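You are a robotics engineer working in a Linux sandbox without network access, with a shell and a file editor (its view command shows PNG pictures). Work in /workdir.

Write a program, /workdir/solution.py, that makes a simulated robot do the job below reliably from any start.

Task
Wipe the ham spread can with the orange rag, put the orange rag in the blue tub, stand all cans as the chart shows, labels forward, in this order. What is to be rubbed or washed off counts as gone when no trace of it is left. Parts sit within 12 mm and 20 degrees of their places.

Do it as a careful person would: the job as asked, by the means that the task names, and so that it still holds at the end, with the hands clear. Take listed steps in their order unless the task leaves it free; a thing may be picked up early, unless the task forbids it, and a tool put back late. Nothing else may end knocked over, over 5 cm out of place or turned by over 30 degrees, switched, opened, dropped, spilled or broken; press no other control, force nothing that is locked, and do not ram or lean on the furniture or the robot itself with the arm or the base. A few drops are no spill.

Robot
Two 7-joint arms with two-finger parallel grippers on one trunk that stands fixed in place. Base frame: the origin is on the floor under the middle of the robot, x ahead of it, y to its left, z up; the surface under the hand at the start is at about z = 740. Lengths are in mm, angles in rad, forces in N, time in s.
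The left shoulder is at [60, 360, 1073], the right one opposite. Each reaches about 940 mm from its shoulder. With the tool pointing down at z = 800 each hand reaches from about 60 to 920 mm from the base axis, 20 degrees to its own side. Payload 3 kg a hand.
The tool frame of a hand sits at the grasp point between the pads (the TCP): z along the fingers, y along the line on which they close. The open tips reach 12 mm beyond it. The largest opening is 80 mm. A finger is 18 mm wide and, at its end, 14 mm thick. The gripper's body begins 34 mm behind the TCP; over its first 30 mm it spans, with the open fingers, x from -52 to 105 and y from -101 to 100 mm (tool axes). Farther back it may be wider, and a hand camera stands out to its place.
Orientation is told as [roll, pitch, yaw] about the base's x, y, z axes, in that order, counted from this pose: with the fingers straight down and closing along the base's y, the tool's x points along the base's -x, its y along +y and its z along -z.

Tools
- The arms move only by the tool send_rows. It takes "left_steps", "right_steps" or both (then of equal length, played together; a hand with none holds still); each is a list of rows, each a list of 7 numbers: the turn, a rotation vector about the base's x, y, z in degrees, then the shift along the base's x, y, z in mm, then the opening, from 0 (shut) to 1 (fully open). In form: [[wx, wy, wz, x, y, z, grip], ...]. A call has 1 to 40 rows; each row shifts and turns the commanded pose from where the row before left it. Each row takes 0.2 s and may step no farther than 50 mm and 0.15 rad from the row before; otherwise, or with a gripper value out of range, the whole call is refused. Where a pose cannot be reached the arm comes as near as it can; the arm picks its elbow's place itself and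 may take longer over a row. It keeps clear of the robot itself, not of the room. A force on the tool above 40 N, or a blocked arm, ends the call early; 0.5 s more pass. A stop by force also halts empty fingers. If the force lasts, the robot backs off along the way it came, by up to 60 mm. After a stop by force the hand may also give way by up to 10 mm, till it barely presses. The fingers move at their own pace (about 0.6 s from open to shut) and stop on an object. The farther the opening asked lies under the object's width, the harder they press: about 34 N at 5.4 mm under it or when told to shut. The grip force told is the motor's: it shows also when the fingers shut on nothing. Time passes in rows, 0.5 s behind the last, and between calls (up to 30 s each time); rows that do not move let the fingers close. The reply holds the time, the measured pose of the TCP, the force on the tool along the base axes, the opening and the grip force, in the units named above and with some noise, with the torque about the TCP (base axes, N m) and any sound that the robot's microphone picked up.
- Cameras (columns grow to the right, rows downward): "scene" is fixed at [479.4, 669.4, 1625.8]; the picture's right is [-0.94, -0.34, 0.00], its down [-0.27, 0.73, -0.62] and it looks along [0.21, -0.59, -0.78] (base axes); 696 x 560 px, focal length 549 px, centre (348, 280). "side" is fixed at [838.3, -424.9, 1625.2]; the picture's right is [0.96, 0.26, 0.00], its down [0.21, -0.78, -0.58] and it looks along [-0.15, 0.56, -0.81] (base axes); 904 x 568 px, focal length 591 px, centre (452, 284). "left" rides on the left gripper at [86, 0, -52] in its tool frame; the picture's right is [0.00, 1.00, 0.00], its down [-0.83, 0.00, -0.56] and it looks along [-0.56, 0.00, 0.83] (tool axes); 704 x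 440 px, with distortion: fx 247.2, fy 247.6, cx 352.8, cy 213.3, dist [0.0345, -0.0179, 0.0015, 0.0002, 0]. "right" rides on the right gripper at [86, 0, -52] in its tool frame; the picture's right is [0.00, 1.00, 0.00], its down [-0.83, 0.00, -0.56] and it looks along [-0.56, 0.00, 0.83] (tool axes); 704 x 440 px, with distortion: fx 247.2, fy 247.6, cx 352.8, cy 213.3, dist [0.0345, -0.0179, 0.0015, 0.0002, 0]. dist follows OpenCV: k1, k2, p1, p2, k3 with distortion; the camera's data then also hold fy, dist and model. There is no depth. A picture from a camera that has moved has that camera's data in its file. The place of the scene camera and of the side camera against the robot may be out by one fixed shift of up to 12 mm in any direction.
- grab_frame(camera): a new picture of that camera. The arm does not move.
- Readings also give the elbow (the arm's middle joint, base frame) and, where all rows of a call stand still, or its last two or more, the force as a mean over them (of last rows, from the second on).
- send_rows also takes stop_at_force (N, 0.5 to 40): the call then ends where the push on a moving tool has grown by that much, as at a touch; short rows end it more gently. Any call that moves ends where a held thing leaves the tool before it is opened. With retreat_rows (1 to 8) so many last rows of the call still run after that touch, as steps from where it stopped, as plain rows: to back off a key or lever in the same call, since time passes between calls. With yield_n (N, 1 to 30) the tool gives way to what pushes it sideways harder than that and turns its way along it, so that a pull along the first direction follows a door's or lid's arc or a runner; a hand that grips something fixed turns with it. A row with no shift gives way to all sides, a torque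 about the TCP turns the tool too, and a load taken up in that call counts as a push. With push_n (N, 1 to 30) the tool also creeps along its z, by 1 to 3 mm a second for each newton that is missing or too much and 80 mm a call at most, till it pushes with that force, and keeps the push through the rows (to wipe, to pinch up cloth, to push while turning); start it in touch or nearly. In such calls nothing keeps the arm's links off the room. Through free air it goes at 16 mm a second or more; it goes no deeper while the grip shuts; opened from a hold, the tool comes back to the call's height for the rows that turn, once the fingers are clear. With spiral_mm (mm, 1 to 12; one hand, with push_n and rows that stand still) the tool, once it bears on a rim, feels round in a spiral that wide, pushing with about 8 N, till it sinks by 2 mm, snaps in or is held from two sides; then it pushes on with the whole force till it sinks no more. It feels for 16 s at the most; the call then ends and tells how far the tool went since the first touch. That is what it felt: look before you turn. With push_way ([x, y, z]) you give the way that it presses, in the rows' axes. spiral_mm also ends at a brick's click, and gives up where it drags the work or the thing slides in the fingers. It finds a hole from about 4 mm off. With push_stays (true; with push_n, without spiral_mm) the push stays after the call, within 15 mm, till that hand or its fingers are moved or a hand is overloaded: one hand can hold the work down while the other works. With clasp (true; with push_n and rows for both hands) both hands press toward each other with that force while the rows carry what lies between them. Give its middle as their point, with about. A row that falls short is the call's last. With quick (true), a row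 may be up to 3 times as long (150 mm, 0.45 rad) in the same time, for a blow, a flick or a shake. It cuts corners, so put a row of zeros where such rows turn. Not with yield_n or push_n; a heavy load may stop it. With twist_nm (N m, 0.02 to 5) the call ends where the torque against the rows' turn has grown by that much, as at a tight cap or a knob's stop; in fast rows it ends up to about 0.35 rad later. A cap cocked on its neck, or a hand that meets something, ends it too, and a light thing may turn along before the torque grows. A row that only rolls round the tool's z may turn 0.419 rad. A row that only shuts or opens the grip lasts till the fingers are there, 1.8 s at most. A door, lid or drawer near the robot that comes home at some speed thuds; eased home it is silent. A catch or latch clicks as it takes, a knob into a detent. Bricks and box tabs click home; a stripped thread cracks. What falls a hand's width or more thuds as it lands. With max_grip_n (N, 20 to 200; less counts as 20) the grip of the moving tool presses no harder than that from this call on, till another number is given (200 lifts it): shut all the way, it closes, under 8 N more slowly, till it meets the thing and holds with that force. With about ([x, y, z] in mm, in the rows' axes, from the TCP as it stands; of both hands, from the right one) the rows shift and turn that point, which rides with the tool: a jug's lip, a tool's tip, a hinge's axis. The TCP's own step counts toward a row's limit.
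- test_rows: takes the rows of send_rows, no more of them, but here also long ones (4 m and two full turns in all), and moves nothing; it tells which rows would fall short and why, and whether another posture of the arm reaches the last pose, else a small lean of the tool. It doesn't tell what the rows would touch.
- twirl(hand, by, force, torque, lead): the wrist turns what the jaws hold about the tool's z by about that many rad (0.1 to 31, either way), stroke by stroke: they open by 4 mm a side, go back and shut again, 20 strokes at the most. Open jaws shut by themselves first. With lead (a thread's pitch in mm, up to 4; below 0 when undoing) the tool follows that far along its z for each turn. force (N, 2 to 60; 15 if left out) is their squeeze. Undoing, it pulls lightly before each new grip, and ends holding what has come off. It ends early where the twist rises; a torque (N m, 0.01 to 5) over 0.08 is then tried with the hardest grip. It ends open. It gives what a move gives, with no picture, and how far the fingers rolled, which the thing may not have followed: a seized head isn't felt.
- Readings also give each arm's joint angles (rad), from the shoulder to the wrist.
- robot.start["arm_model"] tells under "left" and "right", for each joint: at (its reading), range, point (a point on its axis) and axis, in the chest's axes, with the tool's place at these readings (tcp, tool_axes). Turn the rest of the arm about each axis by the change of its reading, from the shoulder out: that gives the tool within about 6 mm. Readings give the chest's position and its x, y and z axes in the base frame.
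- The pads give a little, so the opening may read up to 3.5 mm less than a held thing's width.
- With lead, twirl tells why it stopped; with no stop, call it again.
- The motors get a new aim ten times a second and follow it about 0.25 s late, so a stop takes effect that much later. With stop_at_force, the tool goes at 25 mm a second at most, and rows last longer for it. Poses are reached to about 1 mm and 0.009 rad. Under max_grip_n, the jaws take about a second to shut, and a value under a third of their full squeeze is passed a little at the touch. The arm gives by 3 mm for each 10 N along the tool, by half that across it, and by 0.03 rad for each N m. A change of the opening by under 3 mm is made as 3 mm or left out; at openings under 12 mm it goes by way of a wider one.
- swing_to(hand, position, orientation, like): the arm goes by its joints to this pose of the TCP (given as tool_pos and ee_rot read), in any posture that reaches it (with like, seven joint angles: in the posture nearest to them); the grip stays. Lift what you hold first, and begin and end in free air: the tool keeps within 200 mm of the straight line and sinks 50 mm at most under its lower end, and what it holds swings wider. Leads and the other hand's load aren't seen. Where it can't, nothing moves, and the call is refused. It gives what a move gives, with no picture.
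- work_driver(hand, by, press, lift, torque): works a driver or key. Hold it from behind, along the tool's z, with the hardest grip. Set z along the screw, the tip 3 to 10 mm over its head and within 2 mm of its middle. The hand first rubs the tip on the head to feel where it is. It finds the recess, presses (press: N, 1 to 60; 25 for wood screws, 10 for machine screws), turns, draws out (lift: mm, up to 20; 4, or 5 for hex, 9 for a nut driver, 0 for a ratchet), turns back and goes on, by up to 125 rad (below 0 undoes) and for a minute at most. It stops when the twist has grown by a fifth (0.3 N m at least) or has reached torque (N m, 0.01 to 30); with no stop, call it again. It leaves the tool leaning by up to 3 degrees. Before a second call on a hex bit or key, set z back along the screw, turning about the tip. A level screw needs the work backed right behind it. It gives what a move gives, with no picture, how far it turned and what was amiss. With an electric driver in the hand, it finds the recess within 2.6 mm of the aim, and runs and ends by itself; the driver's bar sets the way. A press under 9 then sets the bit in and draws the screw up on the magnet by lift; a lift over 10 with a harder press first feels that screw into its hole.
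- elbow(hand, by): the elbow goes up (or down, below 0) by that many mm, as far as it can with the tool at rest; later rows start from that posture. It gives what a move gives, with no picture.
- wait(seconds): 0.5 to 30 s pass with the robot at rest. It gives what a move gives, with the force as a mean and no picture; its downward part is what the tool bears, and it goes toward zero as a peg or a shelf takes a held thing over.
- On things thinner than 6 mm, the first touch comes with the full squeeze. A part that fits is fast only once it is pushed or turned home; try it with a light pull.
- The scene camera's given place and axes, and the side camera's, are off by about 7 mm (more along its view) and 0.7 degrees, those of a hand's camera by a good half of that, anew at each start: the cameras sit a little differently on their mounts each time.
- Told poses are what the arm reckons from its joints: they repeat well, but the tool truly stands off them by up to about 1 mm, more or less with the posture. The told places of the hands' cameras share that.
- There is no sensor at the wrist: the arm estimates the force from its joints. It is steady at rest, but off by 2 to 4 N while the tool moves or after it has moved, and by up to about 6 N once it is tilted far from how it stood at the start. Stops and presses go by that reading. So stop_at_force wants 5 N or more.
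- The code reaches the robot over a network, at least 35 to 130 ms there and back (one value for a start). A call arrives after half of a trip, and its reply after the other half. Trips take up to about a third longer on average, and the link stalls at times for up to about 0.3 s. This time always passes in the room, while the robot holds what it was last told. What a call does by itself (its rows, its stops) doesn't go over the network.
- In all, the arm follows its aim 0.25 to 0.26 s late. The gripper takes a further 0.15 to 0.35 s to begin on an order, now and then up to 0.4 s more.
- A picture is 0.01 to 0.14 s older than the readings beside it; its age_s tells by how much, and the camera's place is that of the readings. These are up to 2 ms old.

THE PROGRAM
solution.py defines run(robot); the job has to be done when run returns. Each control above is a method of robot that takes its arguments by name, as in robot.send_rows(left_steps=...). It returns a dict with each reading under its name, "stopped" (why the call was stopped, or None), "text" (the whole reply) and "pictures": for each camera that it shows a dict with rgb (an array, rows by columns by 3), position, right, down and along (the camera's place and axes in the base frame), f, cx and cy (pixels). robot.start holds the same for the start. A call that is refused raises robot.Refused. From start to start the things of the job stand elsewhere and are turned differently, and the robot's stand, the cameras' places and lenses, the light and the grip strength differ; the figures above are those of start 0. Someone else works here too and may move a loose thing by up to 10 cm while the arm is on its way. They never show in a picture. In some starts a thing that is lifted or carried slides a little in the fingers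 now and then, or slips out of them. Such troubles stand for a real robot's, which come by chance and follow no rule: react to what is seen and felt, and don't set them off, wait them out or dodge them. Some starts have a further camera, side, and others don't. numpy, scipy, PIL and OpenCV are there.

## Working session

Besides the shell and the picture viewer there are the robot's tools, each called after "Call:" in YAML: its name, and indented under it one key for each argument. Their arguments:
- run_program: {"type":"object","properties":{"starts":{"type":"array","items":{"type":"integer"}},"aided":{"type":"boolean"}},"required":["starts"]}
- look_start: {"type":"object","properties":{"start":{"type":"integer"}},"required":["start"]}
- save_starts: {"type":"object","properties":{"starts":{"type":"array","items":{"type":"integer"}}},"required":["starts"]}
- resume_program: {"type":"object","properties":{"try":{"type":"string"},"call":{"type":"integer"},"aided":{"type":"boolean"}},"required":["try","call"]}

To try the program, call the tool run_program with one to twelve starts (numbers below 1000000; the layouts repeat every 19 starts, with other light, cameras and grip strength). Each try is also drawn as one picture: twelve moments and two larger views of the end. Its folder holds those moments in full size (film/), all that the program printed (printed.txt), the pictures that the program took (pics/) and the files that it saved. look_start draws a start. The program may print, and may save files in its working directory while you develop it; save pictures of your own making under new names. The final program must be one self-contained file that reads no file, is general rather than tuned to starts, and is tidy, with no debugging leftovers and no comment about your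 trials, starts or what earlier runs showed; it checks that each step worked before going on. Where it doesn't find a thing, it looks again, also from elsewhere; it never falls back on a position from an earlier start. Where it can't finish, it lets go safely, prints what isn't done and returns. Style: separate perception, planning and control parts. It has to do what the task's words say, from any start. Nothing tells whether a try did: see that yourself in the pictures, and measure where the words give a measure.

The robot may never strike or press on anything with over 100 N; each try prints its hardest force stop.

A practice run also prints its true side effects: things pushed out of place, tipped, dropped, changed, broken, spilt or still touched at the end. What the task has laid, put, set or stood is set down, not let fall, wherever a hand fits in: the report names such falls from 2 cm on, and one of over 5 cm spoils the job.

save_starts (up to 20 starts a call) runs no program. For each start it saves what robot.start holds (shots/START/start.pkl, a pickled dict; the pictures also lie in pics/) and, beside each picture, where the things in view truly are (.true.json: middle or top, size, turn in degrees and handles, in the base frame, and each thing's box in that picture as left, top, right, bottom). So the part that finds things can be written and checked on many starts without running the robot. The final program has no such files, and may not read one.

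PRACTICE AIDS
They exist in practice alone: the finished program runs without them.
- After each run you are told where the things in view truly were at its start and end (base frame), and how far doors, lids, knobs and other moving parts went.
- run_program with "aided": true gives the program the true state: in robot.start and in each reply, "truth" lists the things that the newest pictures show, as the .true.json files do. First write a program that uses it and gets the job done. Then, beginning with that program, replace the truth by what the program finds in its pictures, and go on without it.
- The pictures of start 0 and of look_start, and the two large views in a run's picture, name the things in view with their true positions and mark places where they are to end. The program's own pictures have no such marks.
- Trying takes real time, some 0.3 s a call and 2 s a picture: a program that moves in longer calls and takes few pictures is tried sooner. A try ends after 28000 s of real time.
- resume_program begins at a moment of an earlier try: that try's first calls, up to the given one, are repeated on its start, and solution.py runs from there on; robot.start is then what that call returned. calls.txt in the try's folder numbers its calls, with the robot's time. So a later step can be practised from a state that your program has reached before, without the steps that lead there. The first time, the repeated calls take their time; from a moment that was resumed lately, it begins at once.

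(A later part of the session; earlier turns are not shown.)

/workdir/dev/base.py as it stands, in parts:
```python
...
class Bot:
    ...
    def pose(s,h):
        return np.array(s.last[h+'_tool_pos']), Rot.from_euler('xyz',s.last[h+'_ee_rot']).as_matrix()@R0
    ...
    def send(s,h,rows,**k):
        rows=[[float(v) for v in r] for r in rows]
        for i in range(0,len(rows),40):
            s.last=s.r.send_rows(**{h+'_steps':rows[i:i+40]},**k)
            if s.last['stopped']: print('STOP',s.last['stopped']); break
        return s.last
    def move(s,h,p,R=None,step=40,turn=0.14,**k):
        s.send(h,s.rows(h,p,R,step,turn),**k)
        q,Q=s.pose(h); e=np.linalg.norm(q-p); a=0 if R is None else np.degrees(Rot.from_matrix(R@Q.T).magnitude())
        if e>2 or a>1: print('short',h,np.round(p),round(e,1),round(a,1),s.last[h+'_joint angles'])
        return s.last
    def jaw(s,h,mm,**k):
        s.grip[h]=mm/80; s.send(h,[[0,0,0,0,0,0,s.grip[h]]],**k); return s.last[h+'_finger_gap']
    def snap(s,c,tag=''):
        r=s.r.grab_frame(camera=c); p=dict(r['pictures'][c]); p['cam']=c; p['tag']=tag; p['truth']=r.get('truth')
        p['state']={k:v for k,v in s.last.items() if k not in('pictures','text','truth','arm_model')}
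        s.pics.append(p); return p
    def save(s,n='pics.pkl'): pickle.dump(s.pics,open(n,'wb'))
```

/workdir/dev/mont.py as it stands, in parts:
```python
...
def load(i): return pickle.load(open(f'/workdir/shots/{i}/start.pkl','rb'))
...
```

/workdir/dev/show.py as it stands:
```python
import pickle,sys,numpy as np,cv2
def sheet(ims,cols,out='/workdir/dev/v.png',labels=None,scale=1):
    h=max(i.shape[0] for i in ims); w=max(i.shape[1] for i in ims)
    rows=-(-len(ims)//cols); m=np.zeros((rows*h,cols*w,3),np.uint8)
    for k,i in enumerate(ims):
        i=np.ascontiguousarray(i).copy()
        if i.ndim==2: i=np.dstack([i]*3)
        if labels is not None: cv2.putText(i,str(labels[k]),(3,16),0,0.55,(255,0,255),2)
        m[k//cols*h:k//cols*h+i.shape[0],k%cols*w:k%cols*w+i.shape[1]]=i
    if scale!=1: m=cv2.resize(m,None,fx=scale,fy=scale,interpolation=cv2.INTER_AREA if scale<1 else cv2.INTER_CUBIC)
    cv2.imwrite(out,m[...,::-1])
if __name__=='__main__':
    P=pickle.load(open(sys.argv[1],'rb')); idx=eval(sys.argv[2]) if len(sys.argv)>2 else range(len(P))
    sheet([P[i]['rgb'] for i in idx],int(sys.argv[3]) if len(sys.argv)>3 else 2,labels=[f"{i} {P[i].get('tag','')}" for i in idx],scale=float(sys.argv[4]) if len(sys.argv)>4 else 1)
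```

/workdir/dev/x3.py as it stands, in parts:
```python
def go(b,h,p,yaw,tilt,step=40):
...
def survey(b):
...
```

View /workdir/dev/v.png

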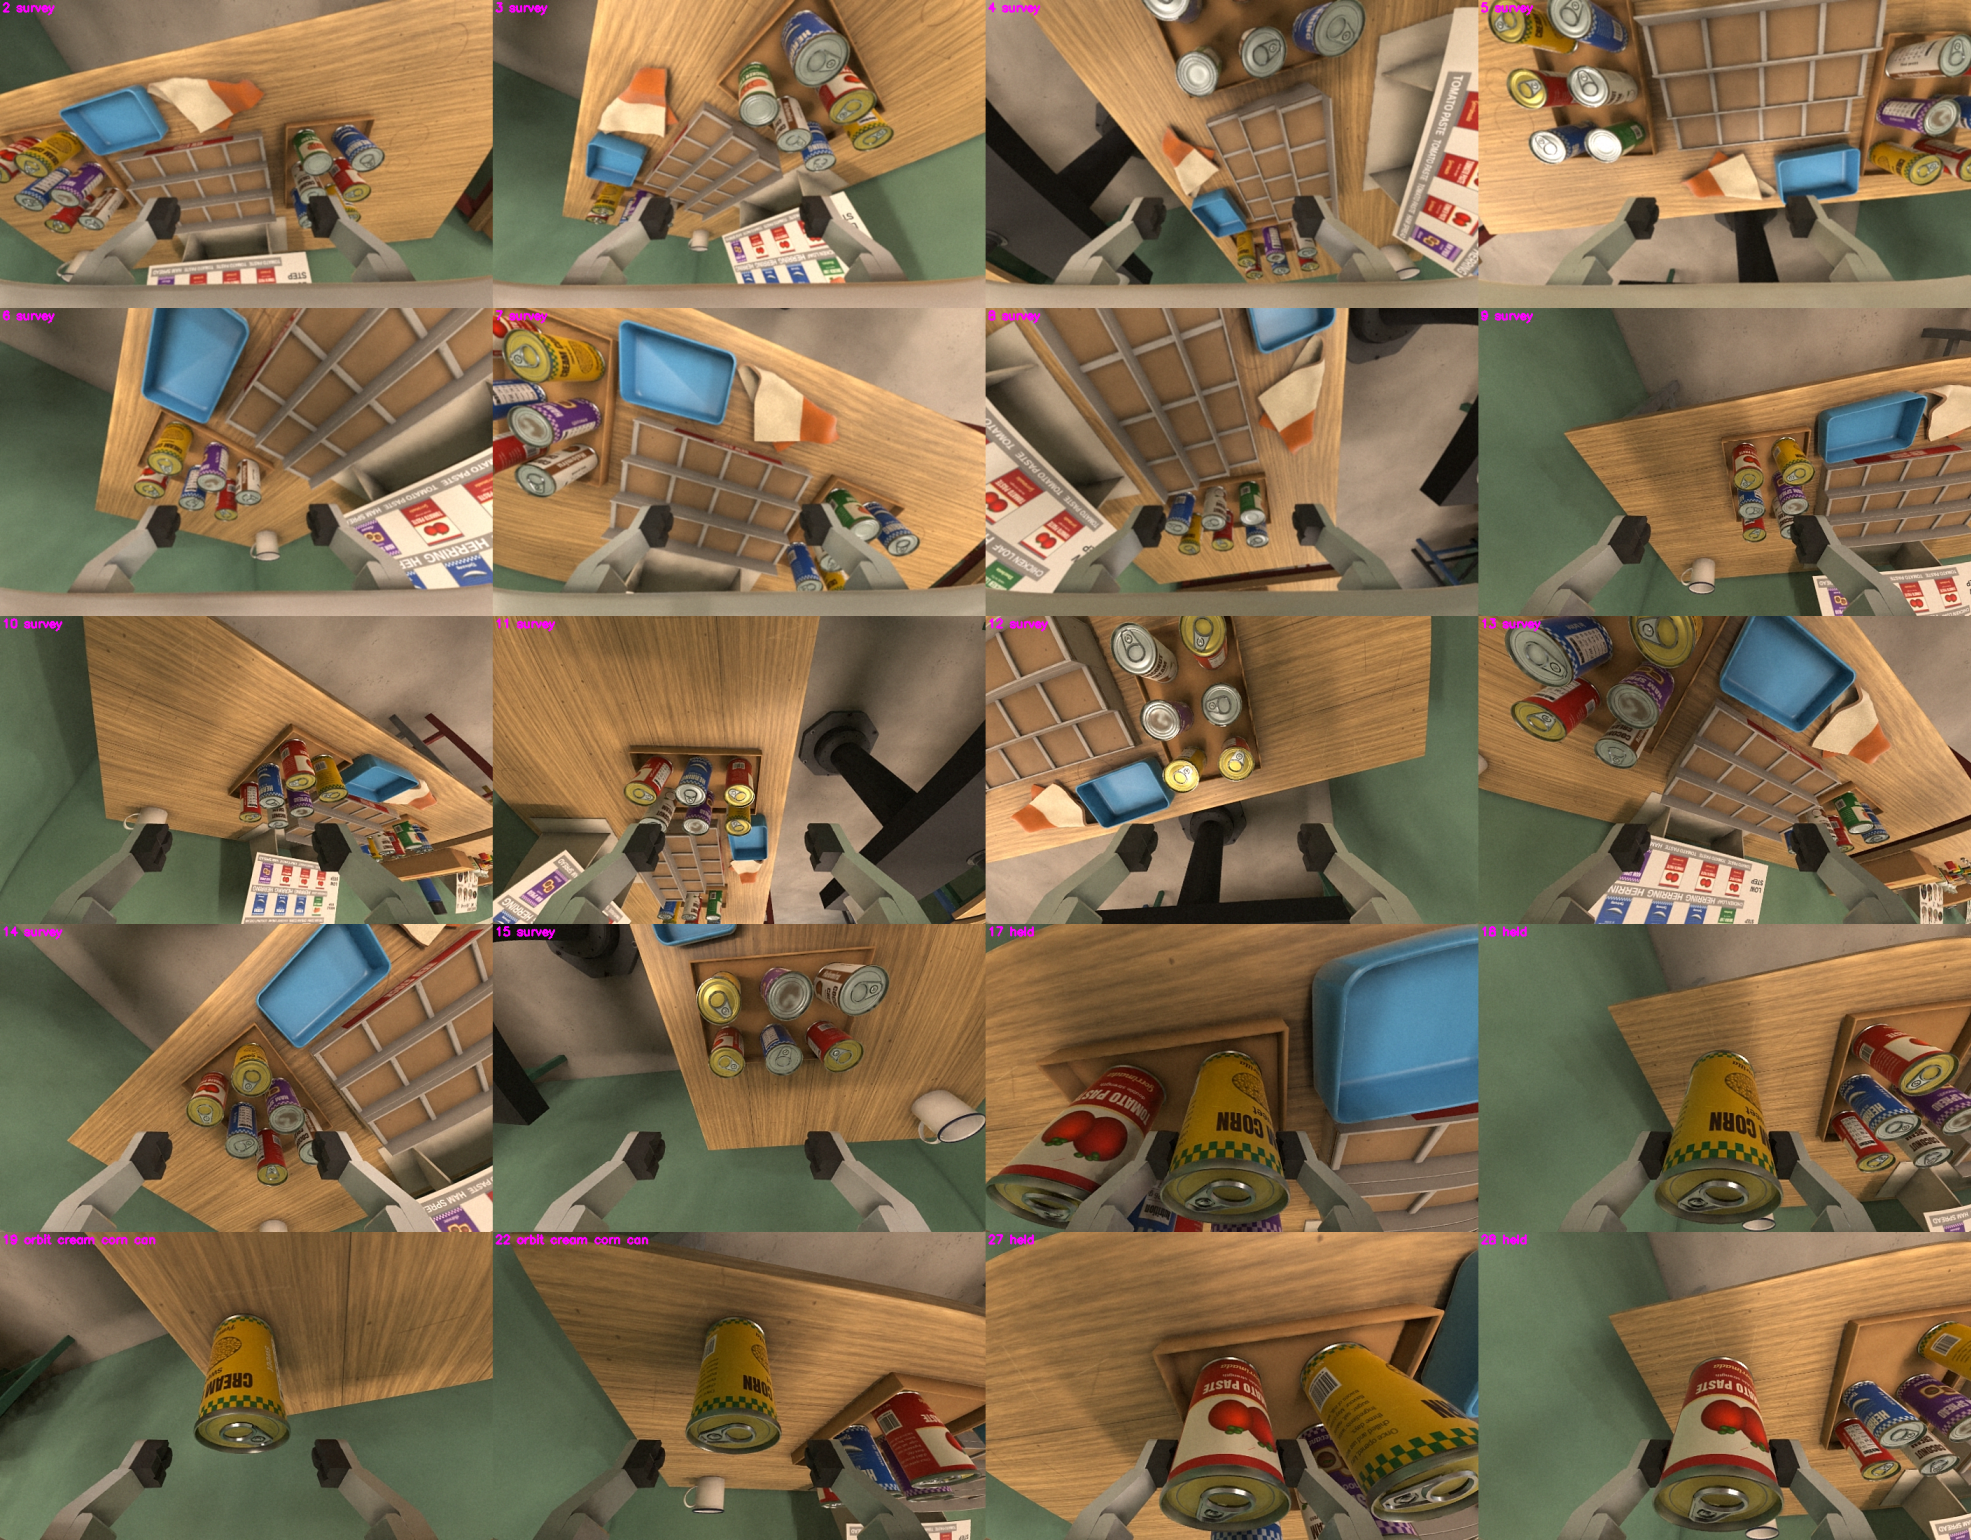

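```bash
mkdir -p /workdir/src; cd /workdir; cat > src/00_head.py <<'E'
"""Wipe the ham spread can, put the rag in the tub and stock the can stand as its chart shows.

Parts: geometry, perception, planning, control and the job itself.
Lengths are in mm and angles in degrees, in the robot's base frame, unless a name says otherwise.
"""
import base64
import itertools
from dataclasses import dataclass, field, replace

import cv2
import numpy as np
from scipy import ndimage
from scipy.optimize import least_squares, linear_sum_assignment, minimize
from scipy.spatial.transform import Rotation
E
cat > src/10_geometry.py <<'E'


# ======================================================================================
# Geometry: sizes of the things and small helpers
# ======================================================================================

HANDS = ("left", "right")
SIDE = {"left": 1, "right": -1}
UP = np.array([0.0, 0.0, 1.0])
TOOL_DOWN = np.diag([-1.0, 1.0, -1.0])

TABLE_Z = 740.0
TRAY_Z = TABLE_Z + 4.0
CAN_R, CAN_H = 27.0, 88.0


def wrap(angle):
    """The angle brought into -180..180."""
    return (angle + 180.0) % 360.0 - 180.0


def unit(v):
    return v / np.linalg.norm(v, axis=-1, keepdims=True)


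def level(heading):
    """Horizontal unit vector(s) of the given heading(s)."""
    a = np.radians(heading)
    return np.stack([np.cos(a), np.sin(a), np.zeros_like(a)], axis=-1)


def heading_of(v):
    return np.degrees(np.arctan2(v[..., 1], v[..., 0]))


def turn_z(angle):
    return Rotation.from_euler("z", angle, degrees=True).as_matrix()


def tool_axes(yaw, tilt):
    """Tool axes (columns) with a level closing line; the fingers lean by `tilt` toward `yaw`."""
    return Rotation.from_euler("yz", np.stack(np.broadcast_arrays(-tilt, yaw), -1),
                               degrees=True).as_matrix() @ TOOL_DOWN


def box_corners(low, high):
    return np.array(list(itertools.product(*zip(low, high))), float)
E
cat > src/20_camera.py <<'E'


# ======================================================================================
# Perception: pictures and the calibration of the hand cameras
# ======================================================================================

class View:
    """One picture of a hand camera. `mount` corrects the camera's told place (shift, rotation)."""

    def __init__(self, picture, hand, tool, gap, mount):
        self.hand, self.tool, self.gap, self.mount = hand, tool, gap, mount
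        self.rgb = np.asarray(picture["rgb"], np.uint8)
        self.told_position = np.asarray(picture["position"], float)
        axes = np.stack([picture["right"], picture["down"], picture["along"]], 1)
        self.told_axes = Rotation.from_matrix(axes).as_matrix()
        self.focal = np.array([picture["f"], picture.get("fy", picture["f"])])
        self.centre = np.array([picture["cx"], picture["cy"]])
        self.dist = np.asarray(picture.get("dist", np.zeros(5)), float)
        self.refresh()

    def place(self, mount):
        """The camera's position and axes for a given correction of its mount."""
        return (self.told_position + self.told_axes @ mount[:3],
                self.told_axes @ Rotation.from_rotvec(mount[3:]).as_matrix())

    def refresh(self):
        """Take over the present correction and blank out the hand's own fingers and body."""
        self.position, self.axes = self.place(self.mount)
        self.clear = np.full(self.rgb.shape[:2], 255, np.uint8)
        self.clear[[0, 1, -2, -1], :] = self.clear[:, [0, 1, -2, -1]] = 0
        inner = self.gap / 2
        for side in (-1, 1):
            pad = box_corners((-11, side * (inner - 1), -11), (11, side * (inner + 16), 14))
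            knee = box_corners((-12, side * (inner + 4), -11), (12, side * (inner + 17), -10))
            root = box_corners((-14, side * (inner - 2), -46), (14, side * (inner + 29), -30))
            self._blank(pad)
            self._blank(np.vstack([knee, root]))
        self._blank(box_corners((-30, -95, -70), (24, 95, -42)))

    def _blank(self, corners):
        tcp, axes = self.tool
        pixels, _ = self.project(tcp + corners @ axes.T)
        hull = cv2.convexHull(np.clip(pixels, -4000, 4000).astype(np.int32))
        cv2.fillConvexPoly(self.clear, hull, 0)

    def project(self, points):
        """Pixels of points, and whether each lies within the lens's field."""
        local = (points - self.position) @ self.axes
        depth = np.maximum(local[..., 2], 1e-3)
        x, y = local[..., 0] / depth, local[..., 1] / depth
        r2 = x * x + y * y
        inside = (local[..., 2] > 5) & (r2 < 3.6)
        r2 = np.minimum(r2, 3.6)
        k1, k2, p1, p2, k3 = self.dist
        gain = 1 + r2 * (k1 + r2 * (k2 + r2 * k3))
        xy = np.clip(x * y, -2, 2)
        u = x * gain + 2 * p1 * xy + p2 * (r2 + 2 * np.minimum(x * x, 3.6))
        v = y * gain + 2 * p2 * xy + p1 * (r2 + 2 * np.minimum(y * y, 3.6))
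        return np.stack([u, v], -1) * self.focal + self.centre, inside

    def sample(self, points, image=None):
        """Colours at points (any leading shape), and whether the picture shows that direction."""
        image = self.rgb if image is None else image
        pixels, inside = self.project(points)
        shape = pixels.shape[:-1]
        grid = np.clip(pixels, -9, 9999).astype(np.float32).reshape(-1, shape[-1], 2)
        values = cv2.remap(image, grid, None, cv2.INTER_LINEAR)
        seen = cv2.remap(self.clear, grid, None, cv2.INTER_NEAREST).reshape(shape) > 0
        return values.reshape(shape + image.shape[2:]).astype(np.float32), seen & inside


class Plan:
    """A square raster over the table, as seen from above."""

    def __init__(self, x, y, step):
        self.origin, self.step = np.array([x[0], y[0]], float), step
        self.xy = np.stack(np.meshgrid(np.arange(*x, step), np.arange(*y, step), indexing="ij"), -1)

    @classmethod
    def around(cls, point, reach, step):
        return cls((point[0] - reach, point[0] + reach + step / 2),
                   (point[1] - reach, point[1] + reach + step / 2), step)

    def points(self, z):
        return np.dstack([self.xy, np.full(self.xy.shape[:2], float(z))])

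    def place(self, index):
        return self.origin + np.asarray(index, float) * self.step


def steepness(view, points):
    """Sine of the angle under which the camera looks down on points."""
    return unit(view.position - points)[..., 2]


def top_down_features(view, sift):
    """Features of the picture laid flat on the table: their rays (camera axes) and descriptors."""
    plan = Plan.around(view.position + 110 * unit(view.axes[:, 2] * [1, 1, 0]), 400, 1.0)
    points = plan.points(TABLE_Z)
    grey, seen = view.sample(points, cv2.cvtColor(view.rgb, cv2.COLOR_RGB2GRAY))
    seen = ndimage.binary_erosion(seen & (steepness(view, points) > 0.5), iterations=5)
    keys, marks = sift.detectAndCompute(grey.astype(np.uint8), seen.astype(np.uint8))
    if marks is None:
        return np.zeros((0, 3)), np.zeros((0, 128), np.float32)
    flat = np.array([[*plan.place(key.pt[::-1]), TABLE_Z] for key in keys])
    return unit((flat - view.position) @ view.axes), np.sqrt(marks / marks.sum(1, keepdims=True))


def ray_miss(from_a, ray_a, from_b, ray_b):
    """By what angle (rad) pairs of rays miss each other, and where they come nearest."""
    normal = np.cross(ray_a, ray_b)
    size = np.linalg.norm(normal, axis=1) + 1e-9
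    between = from_b - from_a
    far_a = np.sum(np.cross(between, ray_b) * normal, 1) / size ** 2
    far_b = np.sum(np.cross(between, ray_a) * normal, 1) / size ** 2
    miss = np.sum(between * normal, 1) / size / np.hypot(far_a, far_b)
    return miss, from_a + ray_a * far_a[:, None]


def calibrate(views, mounts):
    """Correct both cameras' mounts so that rays to the same feature meet. Returns how many do."""
    sift = cv2.SIFT_create(1500, contrastThreshold=0.012, edgeThreshold=7)
    features = [top_down_features(view, sift) for view in views]
    pairs, rays = [], []
    for (a, (rays_a, marks_a)), (b, (rays_b, marks_b)) in itertools.combinations(enumerate(features), 2):
        if min(len(rays_a), len(rays_b)) < 10:
            continue
        on_table = [v.position + (r @ v.axes.T) * ((TABLE_Z + 30 - v.position[2]) / (r @ v.axes[2]))[:, None]
                    for v, r in ((views[a], rays_a), (views[b], rays_b))]
        apart = np.hypot(*(on_table[0][:, None, k] - on_table[1][None, :, k] for k in (0, 1)))
        unlike = np.where(apart < 120, 2.0001 - 2 * marks_a @ marks_b.T, 2.0)
        best = unlike.argmin(1)
        first, second = np.partition(unlike, 1, axis=1)[:, :2].T
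        for i in np.flatnonzero((first < 0.6 * second) & (first < 0.2)
                                & (unlike.argmin(0)[best] == np.arange(len(best)))):
            pairs.append((a, b))
            rays.append((rays_a[i], rays_b[best[i]]))
    if len(pairs) < 50:
        return 0
    pairs, rays = np.array(pairs), np.array(rays)
    spread = np.tile([5.0, 5.0, 5.0, 0.01, 0.01, 0.01], 2)

    def misses(guess):
        both = dict(zip(HANDS, (guess * spread).reshape(2, 6)))
        positions, axes = map(np.array, zip(*(view.place(both[view.hand]) for view in views)))
        world = np.einsum("nkij,nkj->nki", axes[pairs], rays)
        return ray_miss(positions[pairs[:, 0]], world[:, 0], positions[pairs[:, 1]], world[:, 1])

    guess = np.concatenate([mounts[hand] for hand in HANDS]) / spread
    for tolerance in (0.03, 0.012, 0.005, 0.003):
        miss, meet = misses(guess)
        good = (np.abs(miss) < 3 * tolerance) & (np.abs(meet[:, 2] - TABLE_Z - 50) < 90)
        guess = least_squares(lambda g: np.append(misses(g)[0][good] / tolerance, 0.3 * g),
                              guess, loss="soft_l1", f_scale=0.6).x
    for hand, mount in zip(HANDS, (guess * spread).reshape(2, 6)):
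        mounts[hand][:] = mount
    for view in views:
        view.refresh()
    return int(np.sum(np.abs(misses(guess)[0]) < 0.004))
E
cat > dev/lib.py <<'E'
import glob,pickle,sys,time
sys.path.insert(0,'/workdir/dev')
from show import sheet
for f in sorted(glob.glob('/workdir/src/*.py')): exec(compile(open(f).read(),f,'exec'))
np.set_printoptions(precision=2,suppress=True,linewidth=160)
def mkview(p,mounts):
    h=p['cam']; s=p['state']
    v=View(p,h,(np.array(s[h+'_tool_pos']),Rotation.from_euler('xyz',s[h+'_ee_rot']).as_matrix()@TOOL_DOWN),s[h+'_finger_gap'],mounts[h]); v.tag=p['tag']; v.truth=p.get('truth'); return v
def loadrun(d,cal=True):
    import os
    P=[p for p in pickle.load(open(d+'/pics.pkl','rb')) if p['cam'] in HANDS]
    mounts={h:np.zeros(6) for h in HANDS}
    V=[mkview(p,mounts) for p in P]
    if cal:
        if os.path.exists(d+'/mounts.npy') and cal!='fresh':
            m=np.load(d+'/mounts.npy'); mounts['left'][:]=m[0]; mounts['right'][:]=m[1]
        else:
            t=time.time(); n=calibrate([v for v in V if v.tag in('start','survey')],mounts); print('cal',n,round(time.time()-t,1),[np.r_[m[:3],np.degrees(m[3:])] for m in mounts.values()])
            np.save(d+'/mounts.npy',np.array([mounts['left'],mounts['right']]))
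        for v in V: v.refresh()
    return V,mounts
E
cat > /tmp/t.py <<'E'
exec(open('/workdir/dev/lib.py').read())
V,m=loadrun('runs/004_start0','fresh')
ims=[]
for i in [3,6,11,15,17,50]:
    v=V[i]; im=v.rgb.copy(); im[v.clear==0]=im[v.clear==0]*0.6+np.array([0,0,100])
    for t in v.truth:
        if t['name'].endswith('can'):
            for z in t['foot_top_z']:
                p,ok=v.project(np.array([*t['centre'][:2],z])+27*level(np.arange(0,360,12.)))
                for q in p[ok]: cv2.circle(im,tuple(np.round(q*8).astype(int)),6,(0,255,0),-1,cv2.LINE_AA,3)
    ims.append(im)
sheet(ims,2)
E
python3 /tmp/t.py
```

```text
cal 1840 16.2 [array([ 1.21,  2.58, -7.78,  0.25,  0.3 ,  0.28]), array([ 3.88, -0.43,  3.62,  0.09, -0.07,  0.02])]
```

View /workdir/dev/v.png

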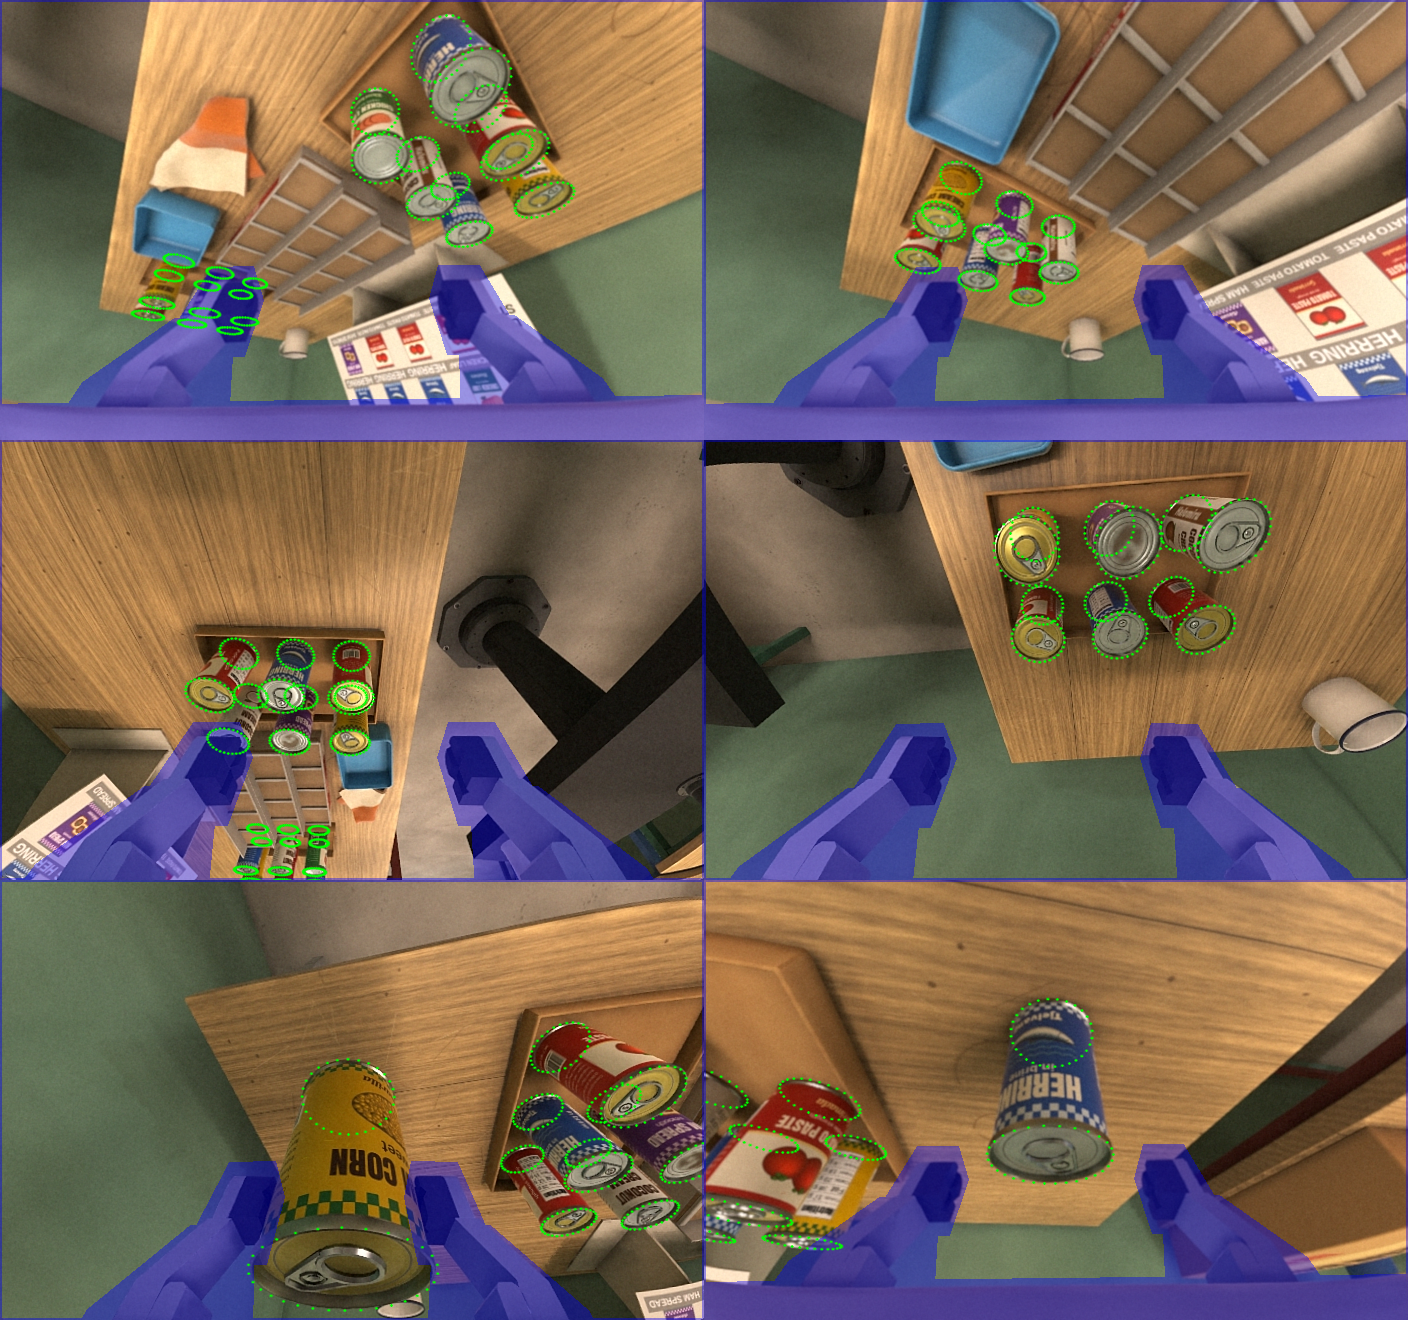

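```bash
cd /workdir; cat > dev/labels.py <<'E'
exec(open('/workdir/dev/lib.py').read())
V,m=loadrun('runs/004_start0')
names=['ham spread','cream corn','tomato paste','herring','coconut cream','chicken loaf']
A=np.arange(-180,180,1.0)+0.5; Z=np.arange(88,0,-0.5)-0.25
out=[]
def strip(v,c,front,r=26.4):
    n=level(front+A)[None].repeat(len(Z),0); P=np.array([c[0],c[1],c[2]-44])+r*n+Z[:,None,None]*UP
    col,seen=v.sample(P); d=unit((v.position-P)*[1,1,0]); w=np.clip((d*n).sum(-1)-0.55,0,1)**2*seen
    return col,w
for nm in names:
    vs=[v for v in V if v.tag=='orbit '+nm+' can']
    t=min([t for t in vs[0].truth if t['name']==nm+' can'],key=lambda t:np.hypot(*(np.array(t['centre'][:2])-vs[0].tool[0][:2])))
    c=np.array([*vs[0].tool[0][:2],784.]); c0=np.array(t['centre'],float)
    # refine centre by consistency between neighbouring views
    def cost(x):
        S=[strip(v,c0+[x[0],x[1],0],t['yaw']-90,x[2]) for v in vs]; e=0;n=0
        G=[cv2.GaussianBlur(s[0].mean(2),(0,0),1.2)-cv2.GaussianBlur(s[0].mean(2),(0,0),6) for s in S]
        for i in range(len(S)):
            j=(i+1)%len(S); w=np.sqrt(S[i][1]*S[j][1])[10:-10]; e+=(w*(G[i]-G[j])[10:-10]**2).sum(); n+=(w*(G[i]**2+G[j]**2)[10:-10]).sum()
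        return e/n
    r=minimize(cost,[0,0,26.4],method='Nelder-Mead',options=dict(initial_simplex=[[0,0,26.4],[.7,0,26.4],[0,.7,26.4],[0,0,26]],xatol=.05,fatol=1e-3)); print(nm,t['centre'],t['yaw'],r.x,r.fun)
    S=[strip(v,c0+[r.x[0],r.x[1],0],t['yaw']-90,r.x[2]) for v in vs]
    # equalise exposure/shading between views
    im=sum(s[0]*s[1][...,None] for s in S)/(sum(s[1] for s in S)[...,None]+1e-9)
    out.append(im)
np.save('dev/labels_raw.npy',np.array(out))
ims=[np.clip(o*1.2,0,255).astype(np.uint8) for o in out]
for i in ims: i[:8,179:181]=(0,255,0); i[-8:,179:181]=(0,255,0)
sheet(ims,2,scale=2)
E
python3 dev/labels.py
```

```text
ham spread [661.0, -420.0, 784.0] -67.0 [-0.5  -0.19 25.9 ] 0.057048320553487464
cream corn [661.0, -419.0, 784.0] -142.0 [-0.12 -0.2  25.95] 0.06588522967287462
tomato paste [659.0, -419.0, 784.0] -117.0 [ 0.44 -0.03 25.88] 0.05579247525871263
herring [620.0, 630.0, 784.0] -49.0 [-0.92 -0.52 25.79] 0.05956079443972873
coconut cream [620.0, 631.0, 784.0] -69.0 [-0.88 -1.15 25.76] 0.12776372515730497
chicken loaf [619.0, 629.0, 784.0] -104.0 [-0.56 -0.68 25.83] 0.05403295919751432
```

View /workdir/dev/v.png

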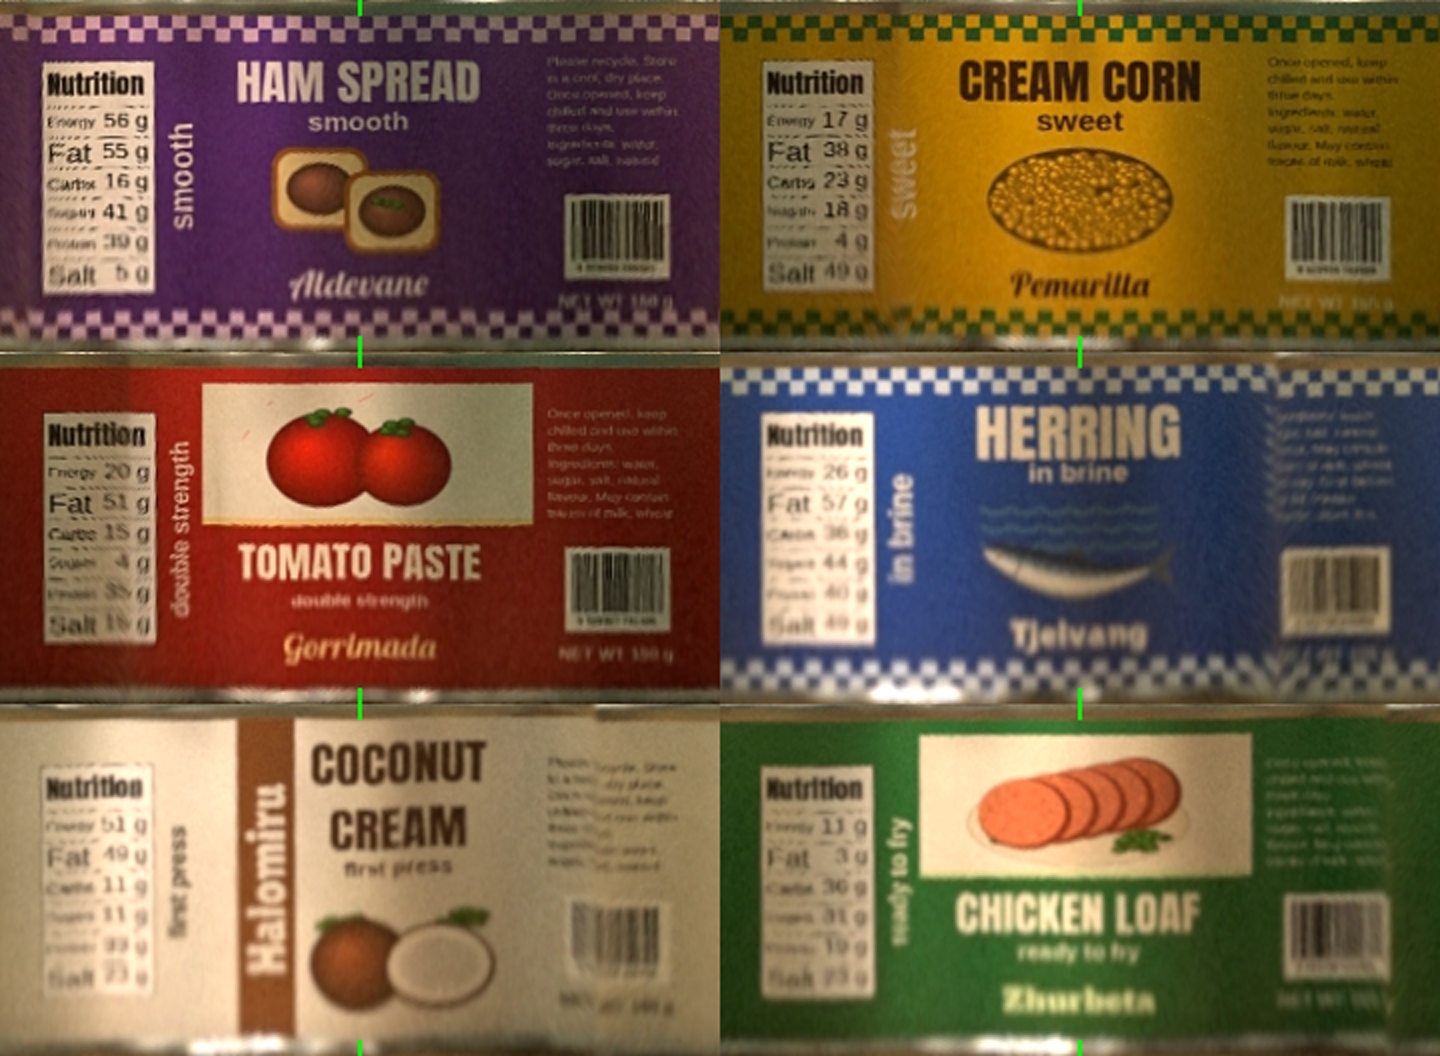

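```bash
cd /workdir; cat > /tmp/t.py <<'E'
exec(open('/workdir/dev/lib.py').read())
V,m=loadrun('runs/004_start0')
S=[v for v in V if v.tag in('survey',)]
R=turn_z(15); c=np.array([760,135,0.])
u=np.arange(130,-130,-0.5); w=np.arange(180,-180,-0.5)
L=np.stack(np.meshgrid(u,w,indexing='ij'),-1)
Zs=np.arange(740,812,1.0); cost=[];means=[]
for z in Zs:
    P=np.dstack([L,np.full(L.shape[:2],z)])@R.T+c
    cs=[];ws=[]
    for v in S:
        col,seen=v.sample(P); s=steepness(v,P); wt=seen*np.clip(s-0.72,0,1)
        f=(col[...,0]-col[...,2])/(col.sum(-1)+10); cs.append(f); ws.append(wt)
    cs=np.array(cs); ws=np.array(ws); mu=(cs*ws).sum(0)/(ws.sum(0)+1e-9); var=((cs-mu)**2*ws).sum(0)/(ws.sum(0)+1e-9)
    cost.append(var); means.append(mu)
cost=np.array(cost)
ims=[np.clip(means[int(z-740)]*700,0,255).astype(np.uint8) for z in (752,760,772,790)]
sheet(ims,2,labels=(752,760,772,790))
for a in range(-110,120,10):
    i=int((130-a)*2); print(a,Zs[cost[:,i-8:i+8,100:-100].mean((1,2)).argmin()],end='; ')
E
python3 /tmp/t.py
```

```text
-110 757.0; -100 750.0; -90 811.0; -80 769.0; -70 766.0; -60 766.0; -50 765.0; -40 766.0; -30 768.0; -20 790.0; -10 790.0; 0 787.0; 10 787.0; 20 787.0; 30 786.0; 40 785.0; 50 811.0; 60 809.0; 70 809.0; 80 809.0; 90 809.0; 100 808.0; 110 810.0; 
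```

View /workdir/dev/v.png

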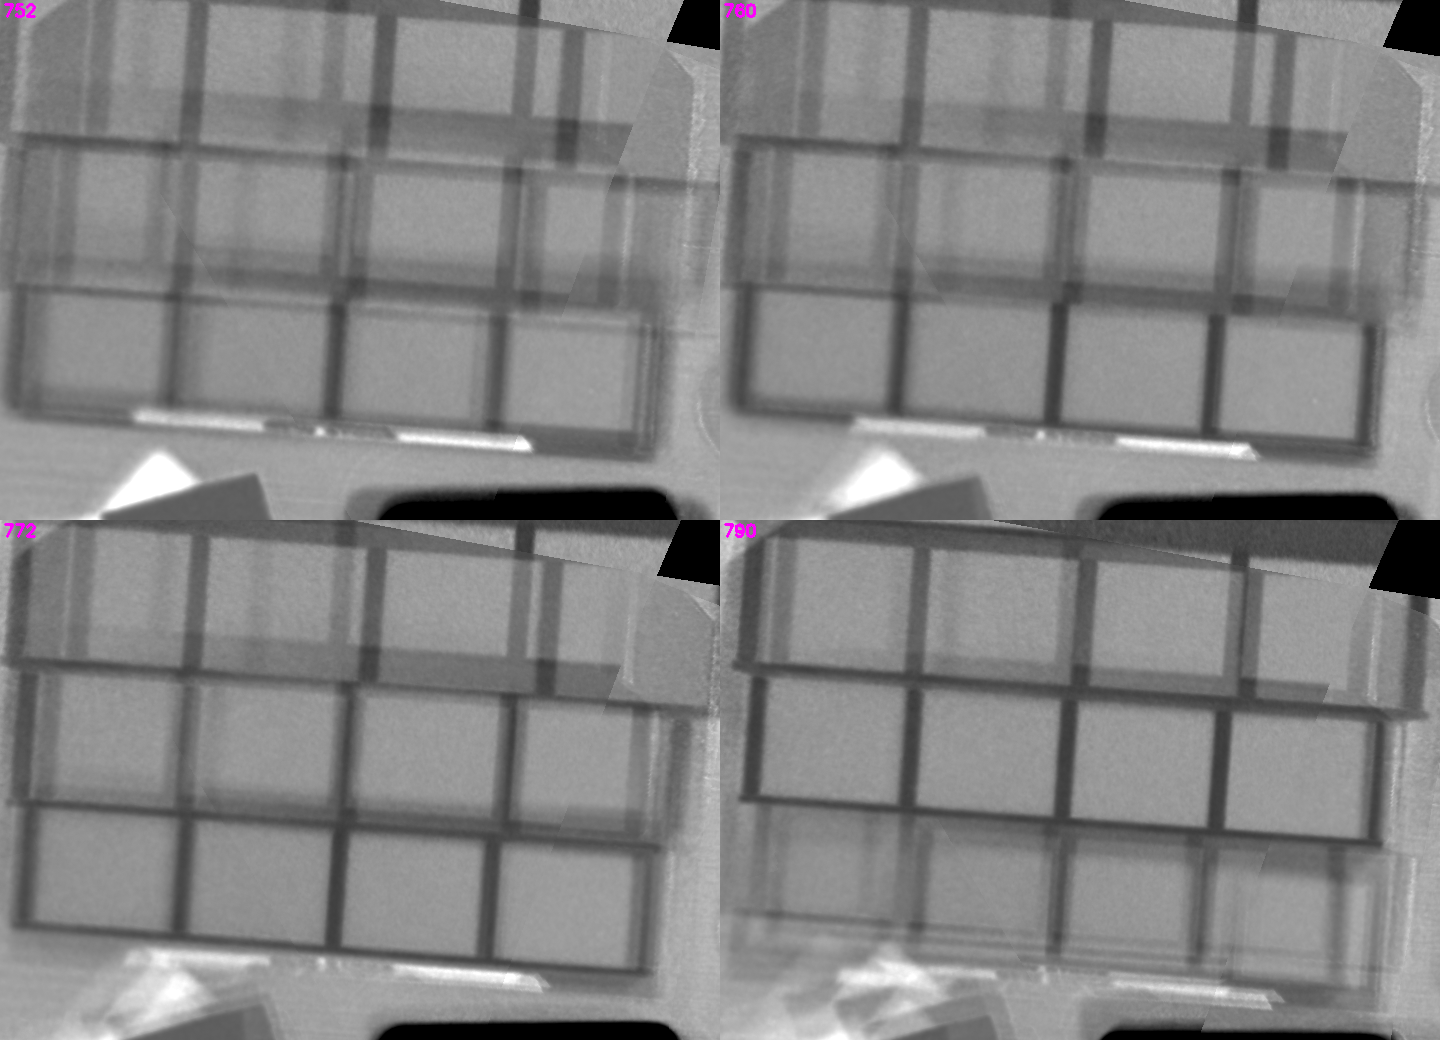

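```bash
cd /workdir; cat > dev/x5.py <<'E'
def run(robot):
    b=Bot(robot); survey(b)
    def W(u,v,z): a=np.radians(11); return (772+u*np.cos(a)-v*np.sin(a),133+u*np.sin(a)+v*np.cos(a),z)
    h='left'
    for p,y,t in [(W(-60,80,900),11,0),(W(-60,0,900),11,0),(W(-60,-60,900),11,10),(W(-100,40,850),11,25),(W(-60,60,930),11,-15),(W(-40,80,930),-80,0),(W(-10,80,930),-169,-25),(W(-40,0,930),-169,-25),(W(-40,60,900),-169,-20)]:
        go(b,h,p,y,t); b.snap(h,'stand')
    go(b,h,W(-60,40,900),11,0); b.jaw(h,0)
    for u,z in((-65,765),(0,787),(65,809)):
        go(b,h,W(u,117,860),11,0); go(b,h,W(u,117,z+22),11,0); b.move(h,W(u,117,z),None,step=2,stop_at_force=5); print('floor',robot.wait(seconds=0.5)[h+'_tool_pos'],b.last[h+'_ft_force'],b.last[h+'_joint angles']); go(b,h,W(u,117,860),11,0)
    go(b,h,(600,330,860),0,0); go(b,h,(580,330,765),0,0); b.move(h,(580,330,740),None,step=2,stop_at_force=5); print('table',b.last[h+'_tool_pos'],b.last[h+'_ft_force']); go(b,h,(580,330,950),0,0)
    b.jaw(h,80)
    for p,y,t in [((720,200,930),11,30),((760,180,960),11,25)]:
        go(b,h,p,y,t); b.snap(h,'chart')
    go(b,h,(600,100,1000),0,0)
    go(b,'right',(600,-180,1060),90,50); 
    for y in (0,-90,-180,90):
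        go(b,h,(600,100,1000),y,0); b.snap('right','hand')
    go(b,h,(450,420,1080),0,0); h='right'
    go(b,h,(600,-100,1000),0,0)
    go(b,'left',(600,180,1060),-90,50); 
    for y in (0,90,180,-90):
        go(b,h,(600,-100,1000),y,0); b.snap('left','hand')
    go(b,'left',(450,420,1080),0,0)
    go(b,h,W(-70,-140,900),100,30); b.snap(h,'stand')
    go(b,h,W(-10,-140,900),100,30); b.snap(h,'stand')
    go(b,h,(600,-200,1000),0,0)
    p0=b.pose(h)[0]; b.send(h,[[0,0,0,0,-50,0,1]]*3); print(p0,b.pose(h)[0]); b.send(h,[[0,0,0,0,0,0,1]]*3); print(b.pose(h)[0])
    b.save()
E
cat dev/base.py dev/x3.py dev/x5.py > solution.py
```

```text
(no output)
```

Call:
run_program:
  starts: [19]

```text
start 19: the program crashed; ended at 179 s after 103 calls; force stops 0; side effects: none; picture: runs/005_start19/film.png
truly, at the start (base frame, mm): ham spread can middle [747.0, -111.0, 788.0], turned -66.0 degrees; orange rag middle [578.0, 182.0, 750.0], its own corners [[566.0, 286.0, 749.0], [642.0, 209.0, 743.0], [561.0, 75.0, 750.0], [645.0, 158.0, 752.0]], 54% lying open; rag tub top [614.0, 9.0, 744.0], turned -75.0 degrees; cream corn can middle [824.0, 480.0, 788.0], turned 26.0 degrees; tomato paste can middle [742.0, 471.0, 788.0], turned -154.0 degrees; herring can middle [659.0, 462.0, 788.0], turned -49.0 degrees; herring can middle [833.0, 397.0, 788.0], turned -129.0 degrees; coconut cream can middle [751.0, 388.0, 788.0], turned -69.0 degrees; chicken loaf can middle [668.0, 379.0, 788.0], turned -104.0 degrees; coconut cream can middle [829.0, -99.0, 788.0], turned -71.0 degrees; cream corn can middle [665.0, -124.0, 788.0], turned -141.0 degrees; tomato paste can middle [842.0, -182.0, 788.0], turned 69.0 degrees; herring can middle [760.0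, -195.0, 788.0], turned -1.0 degrees; tomato paste can middle [678.0, -207.0, 788.0], turned -116.0 degrees; right delivery tray middle [753.0, -153.0, 751.0], turned -81.0 degrees; blue tub middle [614.0, 9.0, 760.0], turned -75.0 degrees
truly, at the end (base frame, mm): ham spread can middle [747.0, -111.0, 788.0], turned -66.0 degrees; orange rag middle [578.0, 182.0, 750.0], its own corners [[566.0, 286.0, 749.0], [642.0, 209.0, 743.0], [561.0, 75.0, 750.0], [645.0, 158.0, 752.0]], 54% lying open; rag tub top [614.0, 9.0, 744.0], turned -75.0 degrees; cream corn can middle [824.0, 480.0, 788.0], turned 26.0 degrees; tomato paste can middle [742.0, 471.0, 788.0], turned -154.0 degrees; herring can middle [659.0, 462.0, 788.0], turned -49.0 degrees; herring can middle [833.0, 397.0, 788.0], turned -129.0 degrees; coconut cream can middle [751.0, 388.0, 788.0], turned -69.0 degrees; chicken loaf can middle [668.0, 379.0, 788.0], turned -104.0 degrees; coconut cream can middle [829.0, -99.0, 788.0], turned -71.0 degrees; cream corn can middle [665.0, -124.0, 788.0], turned -141.0 degrees; tomato paste can middle [842.0, -182.0, 788.0], turned 69.0 degrees; herring can middle [760.0, -195.0, 788.0], turned -1.0 degrees; tomato paste can middle [678.0, -207.0, 788.0], turned -116.0 degrees; blue tub middle [614.0, 9.0, 760.0], turned -75.0 degrees; right delivery tray middle [753.0, -153.0, 751.0], turned -81.0 degrees
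STOP stopped in row 9 (left hand): the force on the tool changed by as much as was asked; the commanded pose now lies on the row's line, as far along as the tool got
short left [686. 235. 765.] 9.2 0 [0.482, 0.749, -0.293, 1.829, 0.349, 0.616, 0.162]
floor [685.8, 235.2, 774.2] [0.4, 3.0, 2.4] [0.482, 0.749, -0.293, 1.829, 0.349, 0.616, 0.162]
STOP stopped in row 9 (left hand): the force on the tool changed by as much as was asked; the commanded pose now lies on the row's line, as far along as the tool got
short left [750. 248. 787.] 9.4 0 [0.407, 0.853, -0.291, 1.553, 0.311, 0.782, 0.182]
floor [750.2, 248.2, 796.4] [-0.6, 1.7, 2.0] [0.407, 0.853, -0.291, 1.553, 0.311, 0.782, 0.182]
STOP stopped in row 10 (left hand): the force on the tool changed by as much as was asked; the commanded pose now lies on the row's line, as far along as the tool got
short left [813. 260. 809.] 9.5 0 [0.314, 1.018, -0.278, 1.175, 0.283, 0.988, 0.201]
floor [813.8, 260.1, 818.5] [0.0, 1.8, 2.0] [0.314, 1.018, -0.278, 1.175, 0.283, 0.988, 0.201]
STOP stopped in row 9 (left hand): the force on the tool changed by as much as was asked; the commanded pose now lies on the row's line, as far along as the tool got
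short left [580 330 740] 12.4 0 [0.307, 0.567, -0.204, 2.264, 0.339, 0.337, -0.188]
table [580.7, 329.7, 752.4] [-1.6, 2.1, 3.4]
short right [ 600 -100 1000] -90 0 3.3 5.8 [2.852, -0.297, -2.36, 1.97, -0.241, 0.969, 2.077]
short right [730. -18. 900.] 100 30 185.9 176.0 [2.85, -0.298, -2.358, 1.969, -0.243, 0.969, 2.075]
Traceback (most recent call last):
  File "solution.py", line 82, in run
    go(b,h,W(-10,-140,900),100,30); b.snap(h,'stand')
    ~~^^^^^^^^^^^^^^^^^^^^^^^^^^^^
  File "solution.py", line 44, in go
    b.send(h,rows); b.yt[h]=(yaw,tilt)
    ~~~~~~^^^^^^^^
  File "solution.py", line 20, in send
    s.last=s.r.send_rows(**{h+'_steps':rows[i:i+40]},**k)
           ~~~~~~~~~~~~~^^^^^^^^^^^^^^^^^^^^^^^^^^^^^^^^^
Refused: row 1 steps farther than a row can; nothing moved
```

```bash
cd /workdir; cat >> dev/lib.py <<'E'
def frompics(d,tags):
    import json,os
    P=[]
    for f in sorted(glob.glob(d+'/pics/*_left.json')+glob.glob(d+'/pics/*_right.json')):
        p=json.load(open(f)); h=f.split('_')[-1][:-5]; p['rgb']=cv2.imread(f[:-4]+'png')[...,::-1].copy(); p['cam']=h
        C=np.stack([p['right'],p['down'],p['along']],1); M=np.array([[0,1,0],[-0.8271,0,-0.5621],[-0.5621,0,0.8271]]).T
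        R=Rotation.from_matrix(C@M.T).as_matrix(); tcp=np.array(p['position'])-R@[86,0,-52]
        p['state']={h+'_tool_pos':tcp,h+'_ee_rot':Rotation.from_matrix(R@TOOL_DOWN).as_euler('xyz'),h+'_finger_gap':80}; p['tag']=tags(len(P)); P.append(p)
    pickle.dump(P,open(d+'/pics.pkl','wb'))
E
cat > /tmp/t.py <<'E'
exec(open('/workdir/dev/lib.py').read())
frompics('runs/005_start19',lambda i:'survey' if i<16 else 'x')
V,m=loadrun('runs/005_start19','fresh'); print(len(V))
sheet([V[i].rgb for i in (17,19,21,23,25,26,27,28,29,30,31,32)],3,labels=(17,19,21,23,25,26,27,28,29,30,31,32),scale=0.85)
E
python3 /tmp/t.py
```

```text
cal 2391 15.5 [array([-4.64, -1.17,  1.02,  0.09, -0.09, -0.13]), array([1.04, 0.62, 1.43, 0.04, 0.5 , 0.02])]
36
```

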